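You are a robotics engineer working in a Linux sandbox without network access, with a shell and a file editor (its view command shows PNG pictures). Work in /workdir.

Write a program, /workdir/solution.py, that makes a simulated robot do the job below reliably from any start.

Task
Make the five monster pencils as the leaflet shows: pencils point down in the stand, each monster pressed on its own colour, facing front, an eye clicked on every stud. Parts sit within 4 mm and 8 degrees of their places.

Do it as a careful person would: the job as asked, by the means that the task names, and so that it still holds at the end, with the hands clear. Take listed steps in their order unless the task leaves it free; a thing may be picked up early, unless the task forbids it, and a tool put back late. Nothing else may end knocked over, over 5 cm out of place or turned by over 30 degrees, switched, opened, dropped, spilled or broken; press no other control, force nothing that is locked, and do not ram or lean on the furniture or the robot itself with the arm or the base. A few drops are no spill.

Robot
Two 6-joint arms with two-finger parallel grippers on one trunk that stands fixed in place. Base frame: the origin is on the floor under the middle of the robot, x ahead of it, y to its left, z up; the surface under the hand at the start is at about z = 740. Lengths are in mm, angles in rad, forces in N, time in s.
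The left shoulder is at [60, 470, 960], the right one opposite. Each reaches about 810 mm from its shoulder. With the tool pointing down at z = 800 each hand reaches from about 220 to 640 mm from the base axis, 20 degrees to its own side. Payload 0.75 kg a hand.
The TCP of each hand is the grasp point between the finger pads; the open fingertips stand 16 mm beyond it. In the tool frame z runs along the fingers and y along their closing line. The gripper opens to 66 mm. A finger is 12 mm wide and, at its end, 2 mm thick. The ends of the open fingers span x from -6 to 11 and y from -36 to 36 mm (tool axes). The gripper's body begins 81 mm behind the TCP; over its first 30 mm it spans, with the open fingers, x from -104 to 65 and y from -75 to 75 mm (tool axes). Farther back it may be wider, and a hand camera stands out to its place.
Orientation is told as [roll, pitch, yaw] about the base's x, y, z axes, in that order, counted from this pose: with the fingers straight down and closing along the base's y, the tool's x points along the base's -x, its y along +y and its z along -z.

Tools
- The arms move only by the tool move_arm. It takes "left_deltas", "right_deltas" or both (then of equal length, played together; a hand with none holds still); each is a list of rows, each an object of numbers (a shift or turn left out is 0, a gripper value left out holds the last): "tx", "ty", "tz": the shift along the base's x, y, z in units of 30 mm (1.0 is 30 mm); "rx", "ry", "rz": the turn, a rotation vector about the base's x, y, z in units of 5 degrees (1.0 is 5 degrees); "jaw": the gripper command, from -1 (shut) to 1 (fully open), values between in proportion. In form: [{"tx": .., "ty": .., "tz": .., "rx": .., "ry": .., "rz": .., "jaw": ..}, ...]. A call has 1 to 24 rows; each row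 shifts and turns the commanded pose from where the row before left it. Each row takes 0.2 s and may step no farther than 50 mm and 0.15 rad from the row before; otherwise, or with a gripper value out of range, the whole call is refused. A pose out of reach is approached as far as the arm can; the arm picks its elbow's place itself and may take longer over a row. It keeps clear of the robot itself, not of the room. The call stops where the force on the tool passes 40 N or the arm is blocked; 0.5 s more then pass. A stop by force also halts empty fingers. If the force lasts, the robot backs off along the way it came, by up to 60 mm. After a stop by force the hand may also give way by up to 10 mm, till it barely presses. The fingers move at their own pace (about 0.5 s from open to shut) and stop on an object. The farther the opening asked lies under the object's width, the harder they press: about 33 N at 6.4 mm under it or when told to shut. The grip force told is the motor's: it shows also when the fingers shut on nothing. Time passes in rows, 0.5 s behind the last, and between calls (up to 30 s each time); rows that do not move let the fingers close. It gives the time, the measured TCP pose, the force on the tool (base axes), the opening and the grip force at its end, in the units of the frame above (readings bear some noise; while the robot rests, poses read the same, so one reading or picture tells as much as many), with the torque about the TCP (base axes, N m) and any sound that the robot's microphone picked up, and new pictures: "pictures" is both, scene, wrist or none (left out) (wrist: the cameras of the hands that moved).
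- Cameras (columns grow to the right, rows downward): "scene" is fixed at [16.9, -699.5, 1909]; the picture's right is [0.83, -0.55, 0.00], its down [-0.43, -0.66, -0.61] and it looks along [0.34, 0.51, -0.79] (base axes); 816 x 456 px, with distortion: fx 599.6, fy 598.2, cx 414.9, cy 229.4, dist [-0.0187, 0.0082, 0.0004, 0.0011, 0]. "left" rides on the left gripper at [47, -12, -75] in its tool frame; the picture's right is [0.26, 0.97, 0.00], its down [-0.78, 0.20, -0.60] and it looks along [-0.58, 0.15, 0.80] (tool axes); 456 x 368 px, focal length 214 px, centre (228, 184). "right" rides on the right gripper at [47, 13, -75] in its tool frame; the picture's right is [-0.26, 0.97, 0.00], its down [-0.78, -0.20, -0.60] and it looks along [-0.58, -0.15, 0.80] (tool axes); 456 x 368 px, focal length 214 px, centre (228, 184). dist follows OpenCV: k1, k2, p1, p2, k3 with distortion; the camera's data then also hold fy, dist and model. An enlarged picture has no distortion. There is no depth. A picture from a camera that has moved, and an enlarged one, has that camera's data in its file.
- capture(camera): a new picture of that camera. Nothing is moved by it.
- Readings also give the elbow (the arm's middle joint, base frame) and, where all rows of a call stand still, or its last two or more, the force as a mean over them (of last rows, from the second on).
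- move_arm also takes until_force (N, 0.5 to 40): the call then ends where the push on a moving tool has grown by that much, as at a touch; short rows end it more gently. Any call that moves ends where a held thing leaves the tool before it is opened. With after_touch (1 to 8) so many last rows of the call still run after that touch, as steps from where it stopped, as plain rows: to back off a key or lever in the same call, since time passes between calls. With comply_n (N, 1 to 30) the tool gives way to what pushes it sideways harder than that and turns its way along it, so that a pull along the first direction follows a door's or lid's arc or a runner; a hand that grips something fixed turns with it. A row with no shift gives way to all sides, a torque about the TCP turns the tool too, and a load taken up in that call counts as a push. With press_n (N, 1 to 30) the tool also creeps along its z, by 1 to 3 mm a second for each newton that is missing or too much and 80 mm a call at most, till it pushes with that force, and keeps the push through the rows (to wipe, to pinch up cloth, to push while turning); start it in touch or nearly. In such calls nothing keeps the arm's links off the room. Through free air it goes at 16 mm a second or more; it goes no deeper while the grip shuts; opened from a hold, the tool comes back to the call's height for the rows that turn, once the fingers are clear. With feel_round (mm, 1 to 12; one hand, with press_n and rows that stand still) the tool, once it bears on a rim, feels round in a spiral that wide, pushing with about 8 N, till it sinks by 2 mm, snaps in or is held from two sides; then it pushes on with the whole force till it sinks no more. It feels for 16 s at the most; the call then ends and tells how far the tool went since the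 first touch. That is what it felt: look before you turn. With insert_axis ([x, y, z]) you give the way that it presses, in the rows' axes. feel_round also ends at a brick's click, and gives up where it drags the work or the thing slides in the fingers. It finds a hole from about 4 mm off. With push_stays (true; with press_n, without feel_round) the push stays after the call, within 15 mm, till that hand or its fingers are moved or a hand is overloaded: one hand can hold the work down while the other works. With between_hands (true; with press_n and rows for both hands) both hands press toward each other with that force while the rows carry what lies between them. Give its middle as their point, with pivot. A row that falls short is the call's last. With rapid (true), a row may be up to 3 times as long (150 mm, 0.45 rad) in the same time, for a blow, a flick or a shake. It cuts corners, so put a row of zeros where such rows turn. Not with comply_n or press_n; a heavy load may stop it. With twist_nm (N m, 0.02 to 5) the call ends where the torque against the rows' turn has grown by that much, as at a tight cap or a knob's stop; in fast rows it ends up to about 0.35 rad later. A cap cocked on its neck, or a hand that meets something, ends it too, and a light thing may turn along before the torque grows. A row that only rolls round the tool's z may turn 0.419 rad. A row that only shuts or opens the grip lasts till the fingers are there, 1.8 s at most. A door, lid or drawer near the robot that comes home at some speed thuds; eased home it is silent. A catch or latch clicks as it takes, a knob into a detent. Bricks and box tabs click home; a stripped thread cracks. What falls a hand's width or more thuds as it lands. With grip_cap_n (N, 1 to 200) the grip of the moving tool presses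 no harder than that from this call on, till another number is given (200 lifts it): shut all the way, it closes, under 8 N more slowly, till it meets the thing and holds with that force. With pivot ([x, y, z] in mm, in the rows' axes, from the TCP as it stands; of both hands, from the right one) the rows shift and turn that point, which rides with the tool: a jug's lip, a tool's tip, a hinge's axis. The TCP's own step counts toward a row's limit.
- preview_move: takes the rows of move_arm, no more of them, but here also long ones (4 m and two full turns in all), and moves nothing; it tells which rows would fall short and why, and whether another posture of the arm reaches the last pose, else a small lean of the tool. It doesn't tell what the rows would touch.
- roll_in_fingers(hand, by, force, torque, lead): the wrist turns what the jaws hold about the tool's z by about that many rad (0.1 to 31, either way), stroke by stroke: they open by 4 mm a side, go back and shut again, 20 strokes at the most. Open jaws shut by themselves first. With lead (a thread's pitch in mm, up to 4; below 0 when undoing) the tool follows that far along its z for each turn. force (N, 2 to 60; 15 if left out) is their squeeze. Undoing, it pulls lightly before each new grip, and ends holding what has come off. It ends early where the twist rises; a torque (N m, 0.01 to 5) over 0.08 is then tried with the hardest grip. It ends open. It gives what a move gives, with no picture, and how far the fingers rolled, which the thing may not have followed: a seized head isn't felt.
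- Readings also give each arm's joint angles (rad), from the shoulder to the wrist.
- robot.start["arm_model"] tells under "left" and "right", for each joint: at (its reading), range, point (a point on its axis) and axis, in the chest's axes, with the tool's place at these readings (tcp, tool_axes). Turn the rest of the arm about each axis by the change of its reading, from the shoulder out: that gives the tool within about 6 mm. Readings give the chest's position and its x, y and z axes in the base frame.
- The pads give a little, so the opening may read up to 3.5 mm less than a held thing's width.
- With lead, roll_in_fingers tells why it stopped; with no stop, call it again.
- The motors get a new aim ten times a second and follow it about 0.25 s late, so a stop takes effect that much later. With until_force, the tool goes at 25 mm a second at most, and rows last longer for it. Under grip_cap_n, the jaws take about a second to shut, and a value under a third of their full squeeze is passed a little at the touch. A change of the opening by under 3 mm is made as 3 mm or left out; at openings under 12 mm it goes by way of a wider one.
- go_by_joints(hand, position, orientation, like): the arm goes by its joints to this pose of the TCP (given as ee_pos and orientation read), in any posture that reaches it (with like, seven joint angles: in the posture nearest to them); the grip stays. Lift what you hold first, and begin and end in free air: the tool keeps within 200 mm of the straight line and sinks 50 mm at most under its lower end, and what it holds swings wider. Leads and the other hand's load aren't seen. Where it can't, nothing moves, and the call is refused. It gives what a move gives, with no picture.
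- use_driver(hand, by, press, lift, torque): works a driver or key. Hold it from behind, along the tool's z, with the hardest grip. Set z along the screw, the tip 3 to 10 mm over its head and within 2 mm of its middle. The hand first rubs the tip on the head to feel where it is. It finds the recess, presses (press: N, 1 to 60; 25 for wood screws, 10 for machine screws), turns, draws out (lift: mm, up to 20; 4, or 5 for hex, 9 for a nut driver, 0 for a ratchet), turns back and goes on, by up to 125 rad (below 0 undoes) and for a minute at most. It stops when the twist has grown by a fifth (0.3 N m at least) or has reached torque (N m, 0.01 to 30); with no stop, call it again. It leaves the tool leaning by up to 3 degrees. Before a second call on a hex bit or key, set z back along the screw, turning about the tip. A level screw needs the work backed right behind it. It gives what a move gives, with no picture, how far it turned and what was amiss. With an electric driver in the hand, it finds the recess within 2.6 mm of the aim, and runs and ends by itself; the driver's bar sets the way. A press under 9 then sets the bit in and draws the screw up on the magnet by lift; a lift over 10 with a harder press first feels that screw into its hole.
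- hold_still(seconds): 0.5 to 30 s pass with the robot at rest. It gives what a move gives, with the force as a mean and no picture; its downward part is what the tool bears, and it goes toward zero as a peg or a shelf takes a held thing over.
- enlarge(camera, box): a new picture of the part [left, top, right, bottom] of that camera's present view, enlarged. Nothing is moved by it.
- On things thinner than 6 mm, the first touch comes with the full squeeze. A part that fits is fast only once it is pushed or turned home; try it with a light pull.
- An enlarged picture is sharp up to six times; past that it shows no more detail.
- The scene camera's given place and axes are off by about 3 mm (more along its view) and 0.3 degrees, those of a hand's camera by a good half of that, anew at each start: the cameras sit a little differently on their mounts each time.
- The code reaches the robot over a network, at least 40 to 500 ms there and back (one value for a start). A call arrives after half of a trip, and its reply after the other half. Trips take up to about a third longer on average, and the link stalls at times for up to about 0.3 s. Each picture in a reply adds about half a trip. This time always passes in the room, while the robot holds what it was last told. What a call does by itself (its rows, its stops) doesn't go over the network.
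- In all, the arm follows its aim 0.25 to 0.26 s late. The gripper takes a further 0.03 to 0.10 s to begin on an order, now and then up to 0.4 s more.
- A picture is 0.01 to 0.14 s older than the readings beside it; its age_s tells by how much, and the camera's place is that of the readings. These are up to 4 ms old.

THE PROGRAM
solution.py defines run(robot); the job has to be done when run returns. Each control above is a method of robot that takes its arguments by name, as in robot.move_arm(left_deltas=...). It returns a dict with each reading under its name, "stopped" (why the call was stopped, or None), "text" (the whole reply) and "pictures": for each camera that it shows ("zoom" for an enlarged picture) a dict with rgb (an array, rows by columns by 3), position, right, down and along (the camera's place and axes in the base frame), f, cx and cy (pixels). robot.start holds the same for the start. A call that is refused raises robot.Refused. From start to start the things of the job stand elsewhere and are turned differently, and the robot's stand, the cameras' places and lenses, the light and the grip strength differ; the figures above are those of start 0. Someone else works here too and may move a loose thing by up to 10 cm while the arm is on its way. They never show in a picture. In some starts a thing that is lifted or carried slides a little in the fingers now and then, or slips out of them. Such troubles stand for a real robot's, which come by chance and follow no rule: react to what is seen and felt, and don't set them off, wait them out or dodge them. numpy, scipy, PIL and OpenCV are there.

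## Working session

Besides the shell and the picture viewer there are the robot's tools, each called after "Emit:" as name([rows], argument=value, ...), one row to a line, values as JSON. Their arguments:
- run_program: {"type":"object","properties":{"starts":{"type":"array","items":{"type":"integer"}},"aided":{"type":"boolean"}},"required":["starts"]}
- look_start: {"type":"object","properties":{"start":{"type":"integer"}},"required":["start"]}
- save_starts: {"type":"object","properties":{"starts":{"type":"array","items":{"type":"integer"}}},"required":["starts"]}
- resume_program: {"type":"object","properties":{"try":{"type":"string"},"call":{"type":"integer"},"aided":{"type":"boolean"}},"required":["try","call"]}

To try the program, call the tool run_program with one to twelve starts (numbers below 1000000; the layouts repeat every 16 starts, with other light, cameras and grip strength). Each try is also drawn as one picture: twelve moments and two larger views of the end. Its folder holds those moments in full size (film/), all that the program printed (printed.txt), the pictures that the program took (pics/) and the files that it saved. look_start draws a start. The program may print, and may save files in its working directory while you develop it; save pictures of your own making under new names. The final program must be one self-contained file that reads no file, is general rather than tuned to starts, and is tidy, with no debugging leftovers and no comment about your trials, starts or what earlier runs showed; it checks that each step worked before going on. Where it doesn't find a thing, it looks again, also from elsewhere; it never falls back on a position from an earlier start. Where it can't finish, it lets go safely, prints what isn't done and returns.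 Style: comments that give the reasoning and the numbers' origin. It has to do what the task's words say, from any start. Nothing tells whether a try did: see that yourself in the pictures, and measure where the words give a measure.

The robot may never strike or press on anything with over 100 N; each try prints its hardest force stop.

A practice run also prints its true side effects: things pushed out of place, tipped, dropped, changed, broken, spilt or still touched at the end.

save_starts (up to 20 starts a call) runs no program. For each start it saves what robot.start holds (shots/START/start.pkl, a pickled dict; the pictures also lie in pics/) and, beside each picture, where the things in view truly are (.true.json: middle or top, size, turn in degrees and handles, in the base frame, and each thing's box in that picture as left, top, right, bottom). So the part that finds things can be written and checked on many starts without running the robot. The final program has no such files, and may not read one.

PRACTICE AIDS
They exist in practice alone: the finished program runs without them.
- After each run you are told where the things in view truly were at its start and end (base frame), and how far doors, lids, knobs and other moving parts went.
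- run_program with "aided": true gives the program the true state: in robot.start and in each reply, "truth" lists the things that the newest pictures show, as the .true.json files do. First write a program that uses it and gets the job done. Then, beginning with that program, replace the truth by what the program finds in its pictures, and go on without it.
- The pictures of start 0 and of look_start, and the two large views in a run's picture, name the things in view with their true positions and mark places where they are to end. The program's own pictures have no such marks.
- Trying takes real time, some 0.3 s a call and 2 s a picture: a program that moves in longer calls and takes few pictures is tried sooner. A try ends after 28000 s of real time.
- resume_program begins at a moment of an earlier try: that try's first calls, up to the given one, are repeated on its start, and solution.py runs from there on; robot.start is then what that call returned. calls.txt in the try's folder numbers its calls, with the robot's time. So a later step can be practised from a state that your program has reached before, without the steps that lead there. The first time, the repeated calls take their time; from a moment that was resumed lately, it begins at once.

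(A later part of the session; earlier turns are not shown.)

```bash
cd /workdir && ls && wc -l src/*.py && tail -30 /tmp/fake0.txt && cat dev/fake.py
```

```text
build.py
dev
pics
runs
shots
solution.py
src
start0
    95 src/a_geo.py
   482 src/b_arm.py
   107 src/c_cal.py
   169 src/d_see.py
   102 src/e_find.py
   115 src/f_close.py
    76 src/g_world.py
   136 src/h_plan.py
   126 src/i_survey.py
   158 src/j_look.py
   304 src/k_job.py
    81 src/l_run.py
    33 src/s_dev.py
    10 src/t_1.py
    33 src/t_2.py
    17 src/t_3.py
     9 src/t_4.py
    17 src/t_cal.py
    13 src/t_close.py
  2083 total
== stand_pencil green pencil time 0
  choose 1.01 1.01 None
  grip green pencil left az 0.0 tilt 70.0 slant 0.0 xz -0.94 cost 1.01
  travel right [ 308.1 -406.6 1049.2] 0 room 172.58
  travel left [522.1 347.  823.7] 0 room 35.57
   settle left 0 [-0.5  0.1 -3. ] [ 0. -0. -0.]
   settle left 1 [ 0. -0. -0.] [-0.1 -0.2  0. ]
   gripped green pencil 6 [-0. -0.  0.] [-0. -0.  0.] None
   lifted [-0.  -0.1 50. ] None
  travel left [518.4 152.  935.6] 1 room 28.0
  face right [525. 152. 860.] 1.51
  travel right [496.7  38.1 918. ] 0 room 21.55
   hole [0. 0. 0.] 1
  face right [525. 152. 860.] 2.42
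  travel right [595.5  46.5 914.1] 1 room 22.19
   hole [0. 0. 0.] 1
   pencil in grip [11.9 -0.  11.4] 0.02 [0. 0. 0.]
  travel right [ 308.1 -406.6 1049.2] 0 room 28.2
    down [-0.   0.  20.9] [0.1 0.1 0. ] lag 0.37 [0 0 0]
Traceback (most recent call last):
  File "<string>", line 1929, in work
  File "<string>", line 1725, in stand_pencil
  File "<string>", line 1654, in touch_down
TypeError: can't multiply sequence by non-int of type 'numpy.bool'

"""kinematic smoke test without vision: python3 dev/fake.py layout"""
import sys,os
exec(open('/workdir/dev/off.py').read()); os.chdir('/tmp'); OUT=open('/tmp/fake%s.txt'%sys.argv[1],'w',buffering=1)
n=int(sys.argv[1]); d=np.r_[SHIFT[n%16],0]
class Fake:
    class Refused(Exception): pass
    def __init__(s):
        s.start=pickle.load(open(f'/workdir/shots/{n%16}/start.pkl','rb')); s.t=0; s.pics=0; s.gap={'left':66,'right':66}; s.q={}
    def move_arm(s,**k):
        r={'stopped':None,'text':''}
        for a in rig.arms:
            q=s.q.setdefault(a.name,a.reading.copy()); rows=k.get(a.name+'_deltas',[]); assert len(rows)<=24
            p,R=a.chain(q)[2:]
            for row in rows:
                t=30*np.array([row.get(x,0) for x in('tx','ty','tz')]); w=np.radians(5)*np.array([row.get(x,0) for x in('rx','ry','rz')]); assert norm(t)<50 and norm(w)<0.15,(t,w)
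                p=p+t; R=rotation(w)@R; s.t+=.2
                for _ in range(3):
                    _,_,p0,R0=a.chain(q); q=q+np.linalg.solve(a.jacobian(q),np.r_[p-p0,turn_between(R0,R)])
                if 'jaw' in row:
                    g=(row['jaw']+1)*33
                    if g<1:
                        part=min(rig.world.parts(),key=lambda P:norm(P.place-p)); g={'pencil':6,'monster':38,'eye':17.3}[part.kind]
                    s.gap[a.name]=g
            s.q[a.name]=q; x=s.__dict__.setdefault('x'+a.name,q+SAG); x=np.clip(x,q+SAG-PLAY/2,q+SAG+PLAY/2); s.__dict__['x'+a.name]=x
            _,_,p,R=a.chain(x)
            r.update({a.name+'_joint angles':np.insert(x,2,0),a.name+'_ee_pos':p,a.name+'_orientation':Rotation.from_matrix(R@DOWNWARD).as_euler('xyz'),a.name+'_finger_gap':s.gap[a.name],a.name+'_force':[0,0,0]})
            if a.held and rows and a.held.place[2]>900:
                z=(p+R@a.grip.at)[2]
                if z<{'monster':931,'eye':963,'pencil':0}[a.held.kind] and norm((p[:2]-rig.world.holes[:,:2]),axis=1).min()<30: r['text']='heard: snap'
        s.t+=.7; r['time']=s.t; return r
robot=Fake(); rig=Rig(robot,World()); _log=log; log=lambda *a: None if a[0]=="    >>" else _log(*a)
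class DV:
    def __init__(s,a): p,R=a.pose(); s.place=p+R@a.mount[0]; robot.pics+=1
def zoom(a,point,half):
    at,l=a.pixel(a.local(point))
    if (at<0).any() or (at>a.lens[2]).any(): raise Trouble('camera does not face')
    m=np.minimum(at,a.lens[2]-at).min()/l
    if m<14: log('MARGIN',m)
    return DV(a)
Arm.zoom=zoom; Arm.picture=lambda a:None; Arm.view=lambda a,p:DV(a); Rig.kept=lambda s,v:v
S=lambda v,g:Sighting(v.place,g,1.)
sight_ball=sight_pupil=lambda v,g,r:S(v,g); sight_stud=sight_top=sight_shaft=lambda v,c,g,r:S(v,g); sight_crown=lambda v,m,g,r,t=0:(S(v,g),0.)
face_turn=lambda v,c,p,a,t:(heading(rig.world.monsters[c].axes[:,0]),1.); inspect_pencil=lambda *a:None; checkpoint=lambda *a:None
def inspect_eye(rig,e): face(rig,e.place,(-75,-67,-59),from_above,[e]).zoom(e.place,36); e.known=True; e.move(e.place,turn(2,heading(e.axes[:,0])))
class Mosaic:
    def __init__(s,v,c,*a): s.c=c; s.at=np.zeros((1,1,2))
    ring=blur=lambda *a:1; grey=0
    def best(s,x): return s.c,1
def survey_again(*a): pass
w=rig.world; w.surveyed=True; w.holes=np.array([[525,20+66*k,805.] for k in (2,1,0,-1,-2)])+d
old=ck('023_start7','pencils').world; w.fixtures=[f+np.r_[d-[-100,0,0],np.zeros(13)] for f in old.fixtures[:1]]
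for c in COLOURS:
    w.pencils[c].move(np.array([507.,TP[c],767])+d,lying(old.pencils[c].axes[:,2] if 0 else np.array([1.,0,0]))); w.monsters[c].move(np.array([*TM[c][:2],792.])+d,turn(2,np.radians(TM[c][2]+90))); w.pegs[c]=w.monsters[c].place
    p=w.pencils[c]; w.fixtures+=[solid(p.place+p.axes@[11,0,al],(8,22,7),0,p.axes) for al in(-42,48)]+[solid(w.pegs[c]-20*UP,(0,0,20),4)]
rng=np.random.default_rng(n)
for i,xy in enumerate([(432,-120),(432,-172),(432,-223),(432,-276),(377,-145),(377,-199),(377,-250),(377,-302)]): w.eyes.append(Part('eye','white',np.r_[xy,758.7]+d,turn(2,rng.uniform(-3,3) if i==n%8 else 0.)))
rig.time=0
for a in rig.arms: a.aim=a.reading-SAG; robot.q[a.name]=a.aim.copy()
t=time.time(); work(rig); print(n,'calls',rig.calls,'sim',round(robot.t),'pics',robot.pics,'cpu',round(time.time()-t),'undone',len(undone(w)))
```

```bash
cd /workdir && cat src/a_geo.py src/b_arm.py
```

```text
"""Make the five monster pencils: pencils into the stand, monsters onto them, eyes onto the studs.

Lengths are in mm, angles in rad unless a name or comment says degrees, all in the base frame.
"""
import itertools
from typing import NamedTuple

import cv2
import numpy as np
from scipy.sparse import coo_matrix
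from scipy.sparse.csgraph import connected_components
from scipy.spatial.transform import Rotation
import pickle, time, os  #dev
np.set_printoptions(suppress=True, precision=1, linewidth=200)  #dev
OUT = open(os.environ.get('LOGF', 'o.txt'), 'w', buffering=1)  #dev
def log(*a): print(*[round(float(x), 2) if isinstance(x, (float, np.floating)) else x for x in a], file=OUT)  #dev

# ---------------------------------------------------------------- geometry

UP = np.array([0., 0., 1.])
DOWNWARD = np.diag([-1., 1., -1.])      # the tool's axes where its orientation reads [0, 0, 0]
norm = np.linalg.norm


class Trouble(Exception):
    """A step could not be done as planned; the message says what was seen."""


def unit(v):
    return v / norm(v, axis=-1, keepdims=True)


def turn(axis, angle):
    """Rotation about base axis 0, 1 or 2; an array of angles gives an array of matrices."""
    i, j = (axis + 1) % 3, (axis + 2) % 3
    R = np.zeros(np.shape(angle) + (3, 3))
    R[..., axis, axis] = 1
    R[..., i, i] = R[..., j, j] = np.cos(angle)
    R[..., j, i] = np.sin(angle)
    R[..., i, j] = -np.sin(angle)
    return R


def rotation(vector):
    return Rotation.from_rotvec(vector).as_matrix()


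def turn_between(R0, R1):
    """Rotation vector, in base axes, that takes R0 to R1."""
    return Rotation.from_matrix(R1 @ np.swapaxes(R0, -1, -2)).as_rotvec()


def tool(azimuth, tilt, roll=0):
    """Tool axes, from degrees: the fingers lean `tilt` from straight down toward `azimuth`.

    With roll 0 they close level and the hand's camera is on the underside.
    """
    a, t, r = (np.radians(x) for x in (azimuth, tilt, roll))
    return turn(2, a) @ turn(1, -t) @ DOWNWARD @ turn(2, r)


def heading(v):
    return np.arctan2(v[..., 1], v[..., 0])


def wrap(angle):
    return (angle + np.pi) % (2 * np.pi) - np.pi


def combinations(*values):
    """Every combination of the given values, as one flat array for each argument."""
    return [g.ravel() for g in np.meshgrid(*values, indexing='ij')]


def solid(centre, half=(0, 0, 0), radius=0., axes=np.eye(3)):
    """A box of the given half sizes, grown by `radius`: so also a ball or a rod."""
    return np.r_[centre, half, radius, axes.ravel()]


def rod(a, b, radius):
    z = unit(b - a)
    x = unit(np.cross(z, [0.36, 0.48, 0.8]))
    return solid((a + b) / 2, (0, 0, norm(b - a) / 2), radius, np.stack([x, np.cross(z, x), z], 1))


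def distance(points, solids):
    """How far each point is from the nearest of the solids; below zero inside one."""
    best = np.full(points.shape[:-1], np.inf)
    for s in solids:
        beyond = np.abs((points - s[:3]) @ s[7:].reshape(3, 3)) - s[3:6]
        d = np.sqrt((np.maximum(beyond, 0) ** 2).sum(-1)) + np.minimum(beyond.max(-1), 0) - s[6]
        best = np.minimum(best, d)
    return best


# ---------------------------------------------------------------- the arms

# Link lengths and joint ranges are those of robot.start["arm_model"], less its idle third joint.
# The wrist's pitch is kept above 0.25: at zero two axes line up and rows stall.
UPPER_ARM = np.array([59.55, 0., 300.])
FOREARM, HAND = 300., 199.7
LOWEST = np.array([-3.0, -1.75, 0.3, -2.98, 0.25, -2.98])
HIGHEST = np.array([3.0, 1.17, 2.95, 2.98, 2.1, 2.98])
# Measured on the joints: how far an aim has to reverse before the joint follows (friction),
# how far a joint hangs under its aim, and how far it gives for each N mm of load.
PLAY = np.array([5, 34, 12, 7, 7, 7]) * 1e-3
SAG = np.array([0, 16, 5, 0, 2, 0]) * 1e-3
GIVE = np.array([4, 5, 1.5, 17, 3.5, 40]) * 1e-6
OPEN = 66.
PARKED = np.array([0.25, -0.5, 2.1, 0., 1.3, 0.2])      # drawn back, high over its own side


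def hand_balls(side, gap):
    """Balls (x, y, z, radius in tool axes) that fill the hand at an opening.

    A finger is a wedge, 17 wide and 2.5 thick at its end and 58 by 20 at its root. Behind the
    fingers come their rail, the motor, the camera on one side and its counterweight on the other.
    """
    balls = []
    for z, across, finger in itertools.product((14.8, 11, 6, 0, -9, -21, -36, -54), (-1, 0, 1), (-1, 1)):
        back = 17 - z
        radius = 1.25 + 0.128 * back
        balls.append((2.5 - 0.035 * back + across * (8.5 + 0.3 * back - radius),
                      finger * (gap / 2 + 1.25 + 0.238 * back), z, radius))
    balls += [(x, y, -84, 13) for x in (-6, 18) for y in np.linspace(-63, 63, 8)]
    balls += [(-3, 0, z, 40) for z in (-125, -160, -200)]
    balls += [(53, 15 * side, -81, 17), (38, 12 * side, -95, 16), (-82, 0, -105, 30), (-50, 0, -120, 22)]
    return np.array(balls, float)


def way_out(R):
    """The way off a part: in the plane between the pads, half way between upward and backward."""
    return unit(UP - R[2, 1] * R[:, 1] - R[:, 2])


class Grip(NamedTuple):
    """A part's origin and axes in the tool's axes; or arrays of them, for many grips."""
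    at: np.ndarray
    axes: np.ndarray

    def pose(self, place, axes):
        """The tool's pose when the part has this one."""
        R = axes @ np.swapaxes(self.axes, -1, -2)
        return place - (R @ self.at[..., None])[..., 0], R

    def only(self, index):
        return Grip(self.at[index], self.axes[index])


class Arm:
    """One arm: its kinematics, what it must keep clear of, and its moves.

    `q` are the true joint angles (the readings plus the calibrated offsets). The tool
    move_arm takes shifts of a commanded pose; `aim` is that pose, kept as joint readings.
    """

    def __init__(self, rig, name):
        self.rig, self.name = rig, name
        self.side = 1 if name == 'right' else -1
        self.shoulder = np.array([60., -470. * self.side, 960.])
        self.offset = np.zeros(6)
        self.slack = np.zeros(6)        # which end of its play each joint lies at
        self.held = self.grip = self.origin = None      # the part in the hand, how it sits there, where it lay
        self.balance = np.ones(3)       # the camera's white balance
        self.reading = None
        start = rig.robot.start
        self.read(start)
        self.aim = self.reading.copy()
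        p, R = self.pose()
        camera = (start.get('pictures') or {}).get(name) or rig.robot.capture(camera=name)['pictures'][name]  #dev
        #final camera = start['pictures'][name]
        axes = Rotation.from_matrix(np.stack([camera[k] for k in ('right', 'down', 'along')], 1)).as_matrix()
        self.mount = self.told_mount = R.T @ (camera['position'] - p), R.T @ axes
        self.lens = camera['f'], np.array([camera['cx'], camera['cy']]), np.array(camera['rgb'].shape[1::-1])

    # -- kinematics

    def chain(self, q):
        """Elbow, wrist, TCP and tool axes for one set of joint angles or an array of them."""
        waist = turn(2, self.side * q[..., 0])
        elbow = self.shoulder + waist @ turn(1, q[..., 1]) @ UPPER_ARM
        forearm = waist @ turn(1, q[..., 1] + q[..., 2])
        wrist = elbow + FOREARM * forearm[..., 2]
        R = forearm @ turn(2, self.side * q[..., 3]) @ turn(1, q[..., 4]) @ turn(2, self.side * q[..., 5])
        return elbow, wrist, wrist + HAND * R[..., 2], R

    def joints(self, p, R):
        """Joint angles for tool poses, elbow up and wrist pitched forward; NaN out of reach."""
        w = p - HAND * R[..., 2] - self.shoulder
        upper, crank = norm(UPPER_ARM), np.arctan2(UPPER_ARM[0], UPPER_ARM[2])
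        bend = np.arccos(np.clip(((w * w).sum(-1) - upper ** 2 - FOREARM ** 2) / (2 * upper * FOREARM), -1, 1))
        lean = (np.arctan2(norm(w[..., :2], axis=-1), w[..., 2])
                - np.arctan2(FOREARM * np.sin(bend), upper + FOREARM * np.cos(bend)))
        M = np.swapaxes(turn(2, heading(w)) @ turn(1, lean + bend), -1, -2) @ R
        q = np.stack([self.side * heading(w), lean - crank, bend + crank,
                      self.side * np.arctan2(M[..., 1, 2], M[..., 0, 2]), np.arccos(np.clip(M[..., 2, 2], -1, 1)),
                      self.side * np.arctan2(M[..., 2, 1], -M[..., 2, 0])], -1)
        return np.where(((q > LOWEST) & (q < HIGHEST)).all(-1, keepdims=True), q, np.nan)

    def jacobian(self, q, point=np.zeros(3)):
        """Shift of a point of the tool (three rows) and its turn (three more) for each joint."""
        _, _, p, R = self.chain(np.r_[[q], q + 1e-5 * np.eye(6)])
        p = p + R @ point
        return np.c_[p[1:] - p[0], turn_between(R[0], R[1:])].T / 1e-5

    @staticmethod
    def strain(q):
        """Zero well within the joints' ranges, one at an end of one, infinite out of reach."""
        margin = np.minimum(q - LOWEST, HIGHEST - q)
        return np.nan_to_num((np.maximum(1 - margin / 0.35, 0) ** 2).sum(-1), nan=np.inf)

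    @property
    def q(self):
        return self.reading + self.offset

    def pose(self):
        return self.chain(self.q)[2:]

    def where(self, point):
        p, R = self.pose()
        return p + R @ point

    def local(self, point):
        p, R = self.pose()
        return R.T @ (point - p)

    def read(self, reply):
        """Take over a reply. The joint readings are coarse (1.5 mrad), so the told pose refines them."""
        q = np.delete(reply[self.name + '_joint angles'], 2)
        _, _, p, R = self.chain(q)
        told = Rotation.from_euler('xyz', reply[self.name + '_orientation']).as_matrix() @ DOWNWARD
        weight = 1 / np.repeat([0.12, 1e-3, 6e-4], [3, 3, 6])
        miss = np.r_[reply[self.name + '_ee_pos'] - p, turn_between(R, told), np.zeros(6)]
        q = q + np.linalg.lstsq(np.r_[self.jacobian(q), np.eye(6)] * weight[:, None], miss * weight, rcond=None)[0]
        if self.reading is not None:    # a joint that creeps toward its aim uses up its slack
            self.slack = np.clip(self.slack - (q - self.reading), -PLAY / 2, PLAY / 2)
        self.reading = q
        self.gap = reply[self.name + '_finger_gap']
        self.force = np.array(reply.get(self.name + '_mean force', reply[self.name + '_force']))
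        if self.held:
            self.held.move(self.where(self.grip.at), self.pose()[1] @ self.grip.axes)

    def hold(self, part):
        """Note that the part, where it now is, rides with the tool."""
        self.held, self.grip = part, Grip(self.local(part.place), self.pose()[1].T @ part.axes)
        part.known = False

    def lose(self):
        """Note that the hand is empty; gives what it held."""
        part, self.held, self.grip = self.held, None, None
        return part

    # -- keeping clear

    def solids(self, q=None):
        """This arm as an obstacle for the other one."""
        elbow, wrist, p, R = self.chain(self.q if q is None else q)
        half = self.gap / 2
        return ([rod(self.shoulder, elbow, 55), rod(elbow, wrist, 48), rod(wrist, p - 125 * R[:, 2], 42),
                 solid(p + R @ [6, 0, -84], (24, 75, 12), 0, R),
                 solid(p + R @ [0, 0, -50], (24, half + 22, 22), 3, R),
                 solid(p + R @ [2, 0, -18], (15, half + 12, 12), 2, R),
                 solid(p + R @ [2, 0, 5], (9, half + 5, 11), 1, R)]
                + [solid(p + R @ b[:3], radius=b[3]) for b in hand_balls(self.side, 0)[-4:]])

    def balls(self):
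        """Balls that fill the hand as it now is, and then its load."""
        balls = hand_balls(self.side, self.gap)
        if self.held:
            load = self.held.balls()
            balls = np.r_[balls, np.c_[self.grip.at + load[:, :3] @ self.grip.axes.T, load[:, 3]]]
        return balls

    def clearance(self, q, solids, gap=None):
        """Least distance of hand, forearm and load from the solids; -inf for a pose out of reach.

        With a gap, it is that of the hand alone at this opening.
        """
        q = np.atleast_2d(q)
        clear = np.full(len(q), -np.inf)
        reached = ~np.isnan(q[:, 0])
        elbow, wrist, p, R = self.chain(q[reached])
        balls = self.balls() if gap is None else hand_balls(self.side, gap)
        forearm = elbow[:, None] + np.linspace(0, 0.85, 6)[:, None] * (wrist - elbow)[:, None]
        points = np.concatenate([p[:, None] + balls[:, :3] @ np.swapaxes(R, 1, 2), forearm], 1)
        clear[reached] = (distance(points, solids) - np.r_[balls[:, 3], np.full(6, 45)]).min(1, initial=np.inf)
        return clear

    def obstacles(self, without=()):
        return self.rig.world.solids((self.held, *without)) + self.rig.other(self).solids()

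    def between(self, q0, q1, step):
        """Joint angles from q0 (left out) to q1, so close that no part of the hand moves over `step`."""
        lever = np.array([650, 650, 480, 220, 220, 130])
        n = int(max(norm((q1 - q0) * lever) / step, np.abs(q1 - q0).sum() / 0.145)) + 1   # a row turns 0.15 at most
        return q0 + (q1 - q0) * np.arange(1, n + 1)[:, None] / n

    def route(self, goal, solids):
        """Corners of a clear way in joint space: straight, or by random poses above the two ends."""
        ends = np.array([self.q, goal])
        at_ends = self.clearance(ends, solids)
        tcp = self.chain(ends)[2]

        def clear(q0, q1):
            # 22 mm covers the arm's lag and sag; next to an end the room there has to do
            way = self.between(q0, q1, 14)
            from_ends = norm(self.chain(way)[2][:, None] - tcp, axis=2)
            wanted = np.minimum((at_ends - 2 + 0.1 * from_ends).min(1), 22)
            return (self.clearance(way, solids) > wanted).all()

        if clear(*ends):
            return [goal]
        rng = np.random.default_rng(self.rig.calls)
        trees = [[[ends[0]]], [[ends[1]]]]
        for attempt in range(600):
            k = attempt % 2
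            branch = trees[k][rng.integers(len(trees[k]))] if attempt > 30 else trees[k][0]
            _, _, p, R = self.chain(branch[-1])
            via = self.joints(p + rng.uniform([-120, -50, -10], [10, 50, 140]), rotation(rng.normal(0, 0.12, 3)) @ R)
            if np.isnan(via[0]) or attempt % 5 == 4:
                via = branch[-1] + rng.uniform(0.1, 0.7, 6) * (PARKED - branch[-1])
            if not clear(branch[-1], via):
                continue
            trees[k].append(branch + [via])
            for far in trees[1 - k][:1] + trees[1 - k][1:][-3:]:
                if clear(via, far[-1]):
                    corners = trees[k][-1] + far[::-1]
                    return (corners[::-1] if k else corners)[1:]
        raise Trouble('no clear way for the %s arm' % self.name)

    # -- moving

    def send(self, aims, hold=0, jaw=None, **options):
        """Play joint aims as rows, then `hold` still rows. Gives the last reply."""
        _, _, p, R = self.chain(np.array([self.aim, *aims]))
        rows = []
        if len(aims):
            steps = np.c_[np.diff(p, axis=0) / 30, np.degrees(turn_between(R[:-1], R[1:])) / 5]
            rows = [dict(zip(('tx', 'ty', 'tz', 'rx', 'ry', 'rz'), step)) for step in steps.tolist()]
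        rows += [{'tx': 0.} for _ in range(hold)]
        if jaw is not None:
            rows[0]['jaw'] = float(np.clip(2 * jaw / OPEN - 1, -1, 1))
        for first in range(0, len(rows), 24):
            reply = self.rig.call('move_arm', **{self.name + '_deltas': rows[first:first + 24]}, **options)
            if reply['stopped']:        # the robot then takes the measured pose as the commanded one
                self.aim, self.slack = self.reading.copy(), np.zeros(6)
                raise Trouble('the %s arm was stopped: %s' % (self.name, reply['stopped']))
        if len(aims):
            self.aim = aims[-1].copy()
        return reply

    def follow(self, way, step, anew=False, **options):
        """Go through true joint angles. Each aim leads its joint by half the play, so none lags.

        A short move keeps the sag that the arm has now; a long one (`anew`) starts from the usual.
        """
        hang = -SAG if anew else self.aim - self.reading - self.slack
        slack, last, aims = self.slack, self.q, [self.aim]
        for q, size in zip(way, np.broadcast_to(step, len(way))):
            slack, last = np.clip(slack + 6 * (q - last), -PLAY / 2, PLAY / 2), q
            aims += list(self.between(aims[-1], q - self.offset + hang + slack, min(size, 28)))
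        reply = self.send(aims[1:], **options)
        self.slack = slack
        return reply

    def travel(self, goal, without=(), **options):
        """Go to joint angles by a clear way, slowly where things are near."""
        if np.isnan(goal).any():
            raise Trouble('the %s arm cannot reach its goal' % self.name)
        solids = self.obstacles(without)
        corners = [self.q] + self.route(goal, solids)
        way = np.concatenate([self.between(a, b, 24) for a, b in zip(corners, corners[1:])])
        room = self.clearance(way, solids)
        log('  travel', self.name, self.chain(goal)[2], len(corners) - 2, 'room', room.min())  #dev
        return self.follow(way, np.clip(0.6 * room, 8, 28), anew=True, **options)

    def straight(self, p, R):
        """Joint angles along a straight line of the tool, about every 5 mm."""
        p0, R0 = self.pose()
        swing = turn_between(R0, R)
        share = np.linspace(0, 1, int(max(norm(p - p0) / 5, norm(swing) / 0.03)) + 2)[1:, None]
        return self.joints(p0 + share * (p - p0), rotation(share * swing) @ R0)

    def slide(self, p, R=None, step=10, **options):
        """Move the tool straight to a pose, `step` mm a row."""
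        way = self.straight(p, self.pose()[1] if R is None else R)
        if np.isnan(way).any() or np.abs(np.diff(np.r_[[self.q], way], axis=0)).max() > 0.4:
            raise Trouble('the %s arm cannot go straight there' % self.name)
        stride = max(1, int(step / 8))
        return self.follow(way[::-stride][::-1], 1.6 * step, **options)

    def retreat(self, shift):
        """Move the tool straight by so much, or as far as it reaches."""
        p, R = self.pose()
        way = self.straight(p + shift, R)
        way = way[np.logical_and.accumulate(np.abs(np.diff(np.r_[[self.q], way], axis=0)).max(1) < 0.2)]
        self.follow(way, 13, hold=1)

    def nudge(self, point, target, R, within, sink=0.):
        """One correction of a point of the tool toward a target, by the readings.

        A joint that has to reverse first crosses its play, which is uncertain; so this uses the
        set of joints that promises the least miss, in units of `within`, that doubt counted in.
        With `sink`, the shoulder lowers the aim by so much while the others keep the line.
        """
        J, within = self.jacobian(self.q, point), np.array(within)
        miss = np.r_[target - self.where(point), turn_between(self.pose()[1], R)]
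        used, drive = np.array(list(itertools.product((0., 1.), repeat=6))), np.zeros(6)
        if sink:
            drive[1] = sink / -J[2, 1]
            used, miss, within[2] = used[used[:, 1] == 0], miss - J @ drive, np.inf
            drive[1] += 0.8 * (np.sign(sink) * PLAY[1] / 2 - self.slack[1])
        J, miss = J / within[:, None], miss / within
        Js = J * used[:, None]
        moves = np.linalg.solve(np.swapaxes(Js, 1, 2) @ Js + 100 * np.eye(6), (miss @ Js)[..., None])[..., 0]
        cross = (np.sign(moves) * PLAY / 2 - self.slack) * used
        doubt = norm(J, axis=0) * (0.12 * np.abs(cross) + 0.15 * np.abs(moves))
        best = np.argmin(((moves @ J.T - miss) ** 2 + doubt ** 2).sum(1))
        change, before, slack = drive + moves[best] + 0.7 * cross[best], self.reading, self.slack
        reply = self.send(self.between(self.aim, self.aim + change, 20), hold=1)
        went = self.reading - before
        self.slack = np.where((np.abs(went) > 2e-3) & (went * change > 0), np.sign(change) * PLAY / 2,
                              np.clip(slack + change - went, -PLAY / 2, PLAY / 2))
        return reply

    def settle(self, point, target, R, within, tries):
        """Correct till the miss (three shifts, three turns) is within bounds, or the tries are used up."""
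        for attempt in range(tries + 1):
            miss = np.r_[target - self.where(point), turn_between(self.pose()[1], R)]
            if (np.abs(miss) < within).all() or attempt == tries:
                log('   settle', self.name, attempt, miss[:3], np.degrees(miss[3:]))  #dev
                return
            self.nudge(point, target, R, within)

    def give(self, point):
        """How far the shoulder gives for each newton that pushes a point of the tool upward."""
        return GIVE[1] * -self.jacobian(self.q, point)[2, 1]

    def lag(self, point):
        """The shoulder's lag behind its aim, as a push downward at a point of the tool; friction is in it."""
        return (self.aim - self.reading)[1] / self.give(point)

    def relax(self, point, friction):
        """Aim at where the arm is, so that it pushes no more and stays when it lets go.

        `friction` is the lag at which the arm sank through free air.
        """
        self.slack, hang = np.array([0, PLAY[1] / 6, 0, 0, 0, 0]), -SAG
        hang[1] = friction * self.give(point) - PLAY[1] / 3
        self.send(self.between(self.aim, self.reading + hang, 20), hold=1)

    def draw(self, point, way, far):
        """Raise a point of the tool by `far` along a line, keeping to it by the readings."""
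        start, R = self.where(point), self.pose()[1]
        for _ in range(int(far / 6) + 4):
            risen = self.where(point)[2] - start[2]
            if risen > far:
                break
            self.nudge(point, start + way * (risen + 5) / way[2], R, (0.6, 0.6, 1, 0.012, 0.012, 0.03), -6)
            log('    draw', self.where(point) - start - way * (self.where(point)[2] - start[2]) / way[2], self.where(point)[2] - start[2], np.degrees(turn_between(R, self.pose()[1])), self.force)  #dev

    def fingers(self, gap, **options):
        return self.send([], hold=4, jaw=gap, **options)

    def park(self):
        if norm(self.q - PARKED) > 0.2:
            self.travel(PARKED)

    # -- its camera

    def view(self, picture, reading=None):
        _, _, p, R = self.chain(self.q if reading is None else reading + self.offset)
        view = View(picture, p + R @ self.mount[0], R @ self.mount[1], self.balance)
        balls = hand_balls(self.side, self.gap)[:48]
        for finger in balls[0::2], balls[1::2]:
            skin = finger[:, None, :3] + (finger[:, None, 3:] + 1) * np.r_[np.eye(3), -np.eye(3)]
            outline = np.clip(view.project(p + skin.reshape(-1, 3) @ R.T), -9999, 9999)
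            cv2.fillConvexPoly(view.open, cv2.convexHull(outline.astype(np.int32)), 0)
        return view

    def picture(self):
        """The whole picture, taken at rest."""
        return self.send([], hold=1, pictures='wrist')['pictures'][self.name]

    def pixel(self, point):
        """Where the camera shows a point of the tool, and how many pixels a mm is there (more off its axis)."""
        seen = (point - self.mount[0]) @ self.mount[1]
        (f, middle, _), deep = self.lens, np.maximum(seen[..., 2], 1)
        return f * seen[..., :2] / deep[..., None] + middle, f * norm(seen, axis=-1) / deep ** 2

    def outlook(self, points):
        """How many mm round points of the tool the camera shows, past the fingers and the load."""
        at, large = self.pixel(points)
        balls = self.balls() if self.held else hand_balls(self.side, OPEN)
        balls = balls[balls[:, 2] > -60]
        sight, to_ball = points - self.mount[0], balls[:, :3] - self.mount[0]
        apart = np.arccos(unit(sight) @ unit(to_ball).T) - balls[:, 3] / norm(to_ball, axis=1)
        return np.minimum(np.minimum(at, self.lens[2] - at).min(1) / large, apart.min(1) * norm(sight, axis=1))

    def zoom(self, point, half):
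        """An enlarged picture of all within `half` mm of a point."""
        (at, large), size = self.pixel(self.local(point)), self.lens[2]
        if (at < 0).any() or (at > size).any():
            raise Trouble('the %s camera does not face the thing' % self.name)
        scale = np.clip(2 * half * large / size[1], 1 / 6, 1)      # six times enlarged is as sharp as it gets
        corner = np.clip(at - size * scale / 2, 0, size * (1 - scale))
        box = np.r_[corner, corner + size * scale].round().astype(int).tolist()
        picture = self.rig.call('enlarge', camera=self.name, box=box)['pictures']['zoom']
        view, (_, _, p, R) = self.view(picture), self.chain(self.reading)
        view.place += picture['position'] - p - R @ self.told_mount[0]      # the arm creeps on after a move
        self.rig.kept(view)  #dev
        return view


class View:
    """A picture with the calibrated place and axes (right, down, along) of its camera.

    `open` marks what the hand's own fingers leave free.
    """

    def __init__(self, picture, place, axes, balance):
        self.rgb = np.minimum(picture['rgb'] * balance, 255).astype(np.uint8)
        self.place, self.axes, self.open = place, axes, np.ones(self.rgb.shape[:2], np.uint8)
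        self.f, self.middle = picture['f'], np.array([picture['cx'], picture['cy']])

    def project(self, points):
        seen = (points - self.place) @ self.axes
        return self.f * seen[..., :2] / np.maximum(seen[..., 2:], 1e-3) + self.middle

    def rays(self, pixels):
        flat = (np.asarray(pixels) - self.middle) / self.f
        return unit(np.concatenate([flat, np.ones_like(flat[..., :1])], -1) @ self.axes.T)

    def sample(self, points, image=None):
        """The picture (or one made from it) at a 2D array of points; zero outside it."""
        at = np.clip(self.project(points) - 0.5, -9, 9999).astype(np.float32)
        return cv2.remap(self.rgb if image is None else image, at[..., 0], at[..., 1], cv2.INTER_LINEAR)


class Rig:
    """The robot's two arms and the world that they work in."""

    def __init__(self, robot, world):
        self.robot, self.world, self.calls, self.heard = robot, world, 0, ''
        self.failures = 0       # attempts in a row that went wrong
        self.truth, self.nviews, self.tag = robot.start.get('truth'), 0, ''  #dev
        self.arms = Arm(self, 'left'), Arm(self, 'right')

    def other(self, arm):
        return self.arms[arm is self.arms[0]]

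    def whim(self, shape):
        """Random costs that grow with each failure, so that the next attempt goes another way."""
        return self.failures * np.random.default_rng(self.calls).random(shape)

    def call(self, name, **arguments):
        try:
            reply = getattr(self.robot, name)(**arguments)
        except self.robot.Refused as refusal:
            raise Trouble('the robot refused: %s' % refusal) from refusal
        self.calls += 1
        self.heard += ''.join(line for line in reply['text'].splitlines() if line.startswith('heard'))
        self.time = reply.get('time', getattr(self, 'time', 0))  #dev
        self.truth = reply.get('truth', self.truth)  #dev
        for line in reply['text'].split('\n'):  #dev
            if not line.startswith(('time', 'left', 'right', 'chest', 'taken', 'stops so')) and 'times; it' not in line: log('    >>', self.calls, line)  #dev
        if 'left_joint angles' in reply:
            for arm in self.arms:
                arm.read(reply)
        return reply

    def kept(self, view):  #dev
        self.nviews += 1; view.n = self.nviews; view.truth = self.truth; view.tag = self.tag; view.hands = [(a.pose(), a.gap) for a in self.arms]  #dev
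        with open('views.pkl', 'ab') as f: pickle.dump({**view.__dict__, 'call': self.calls}, f)  #dev
        return view  #dev
```

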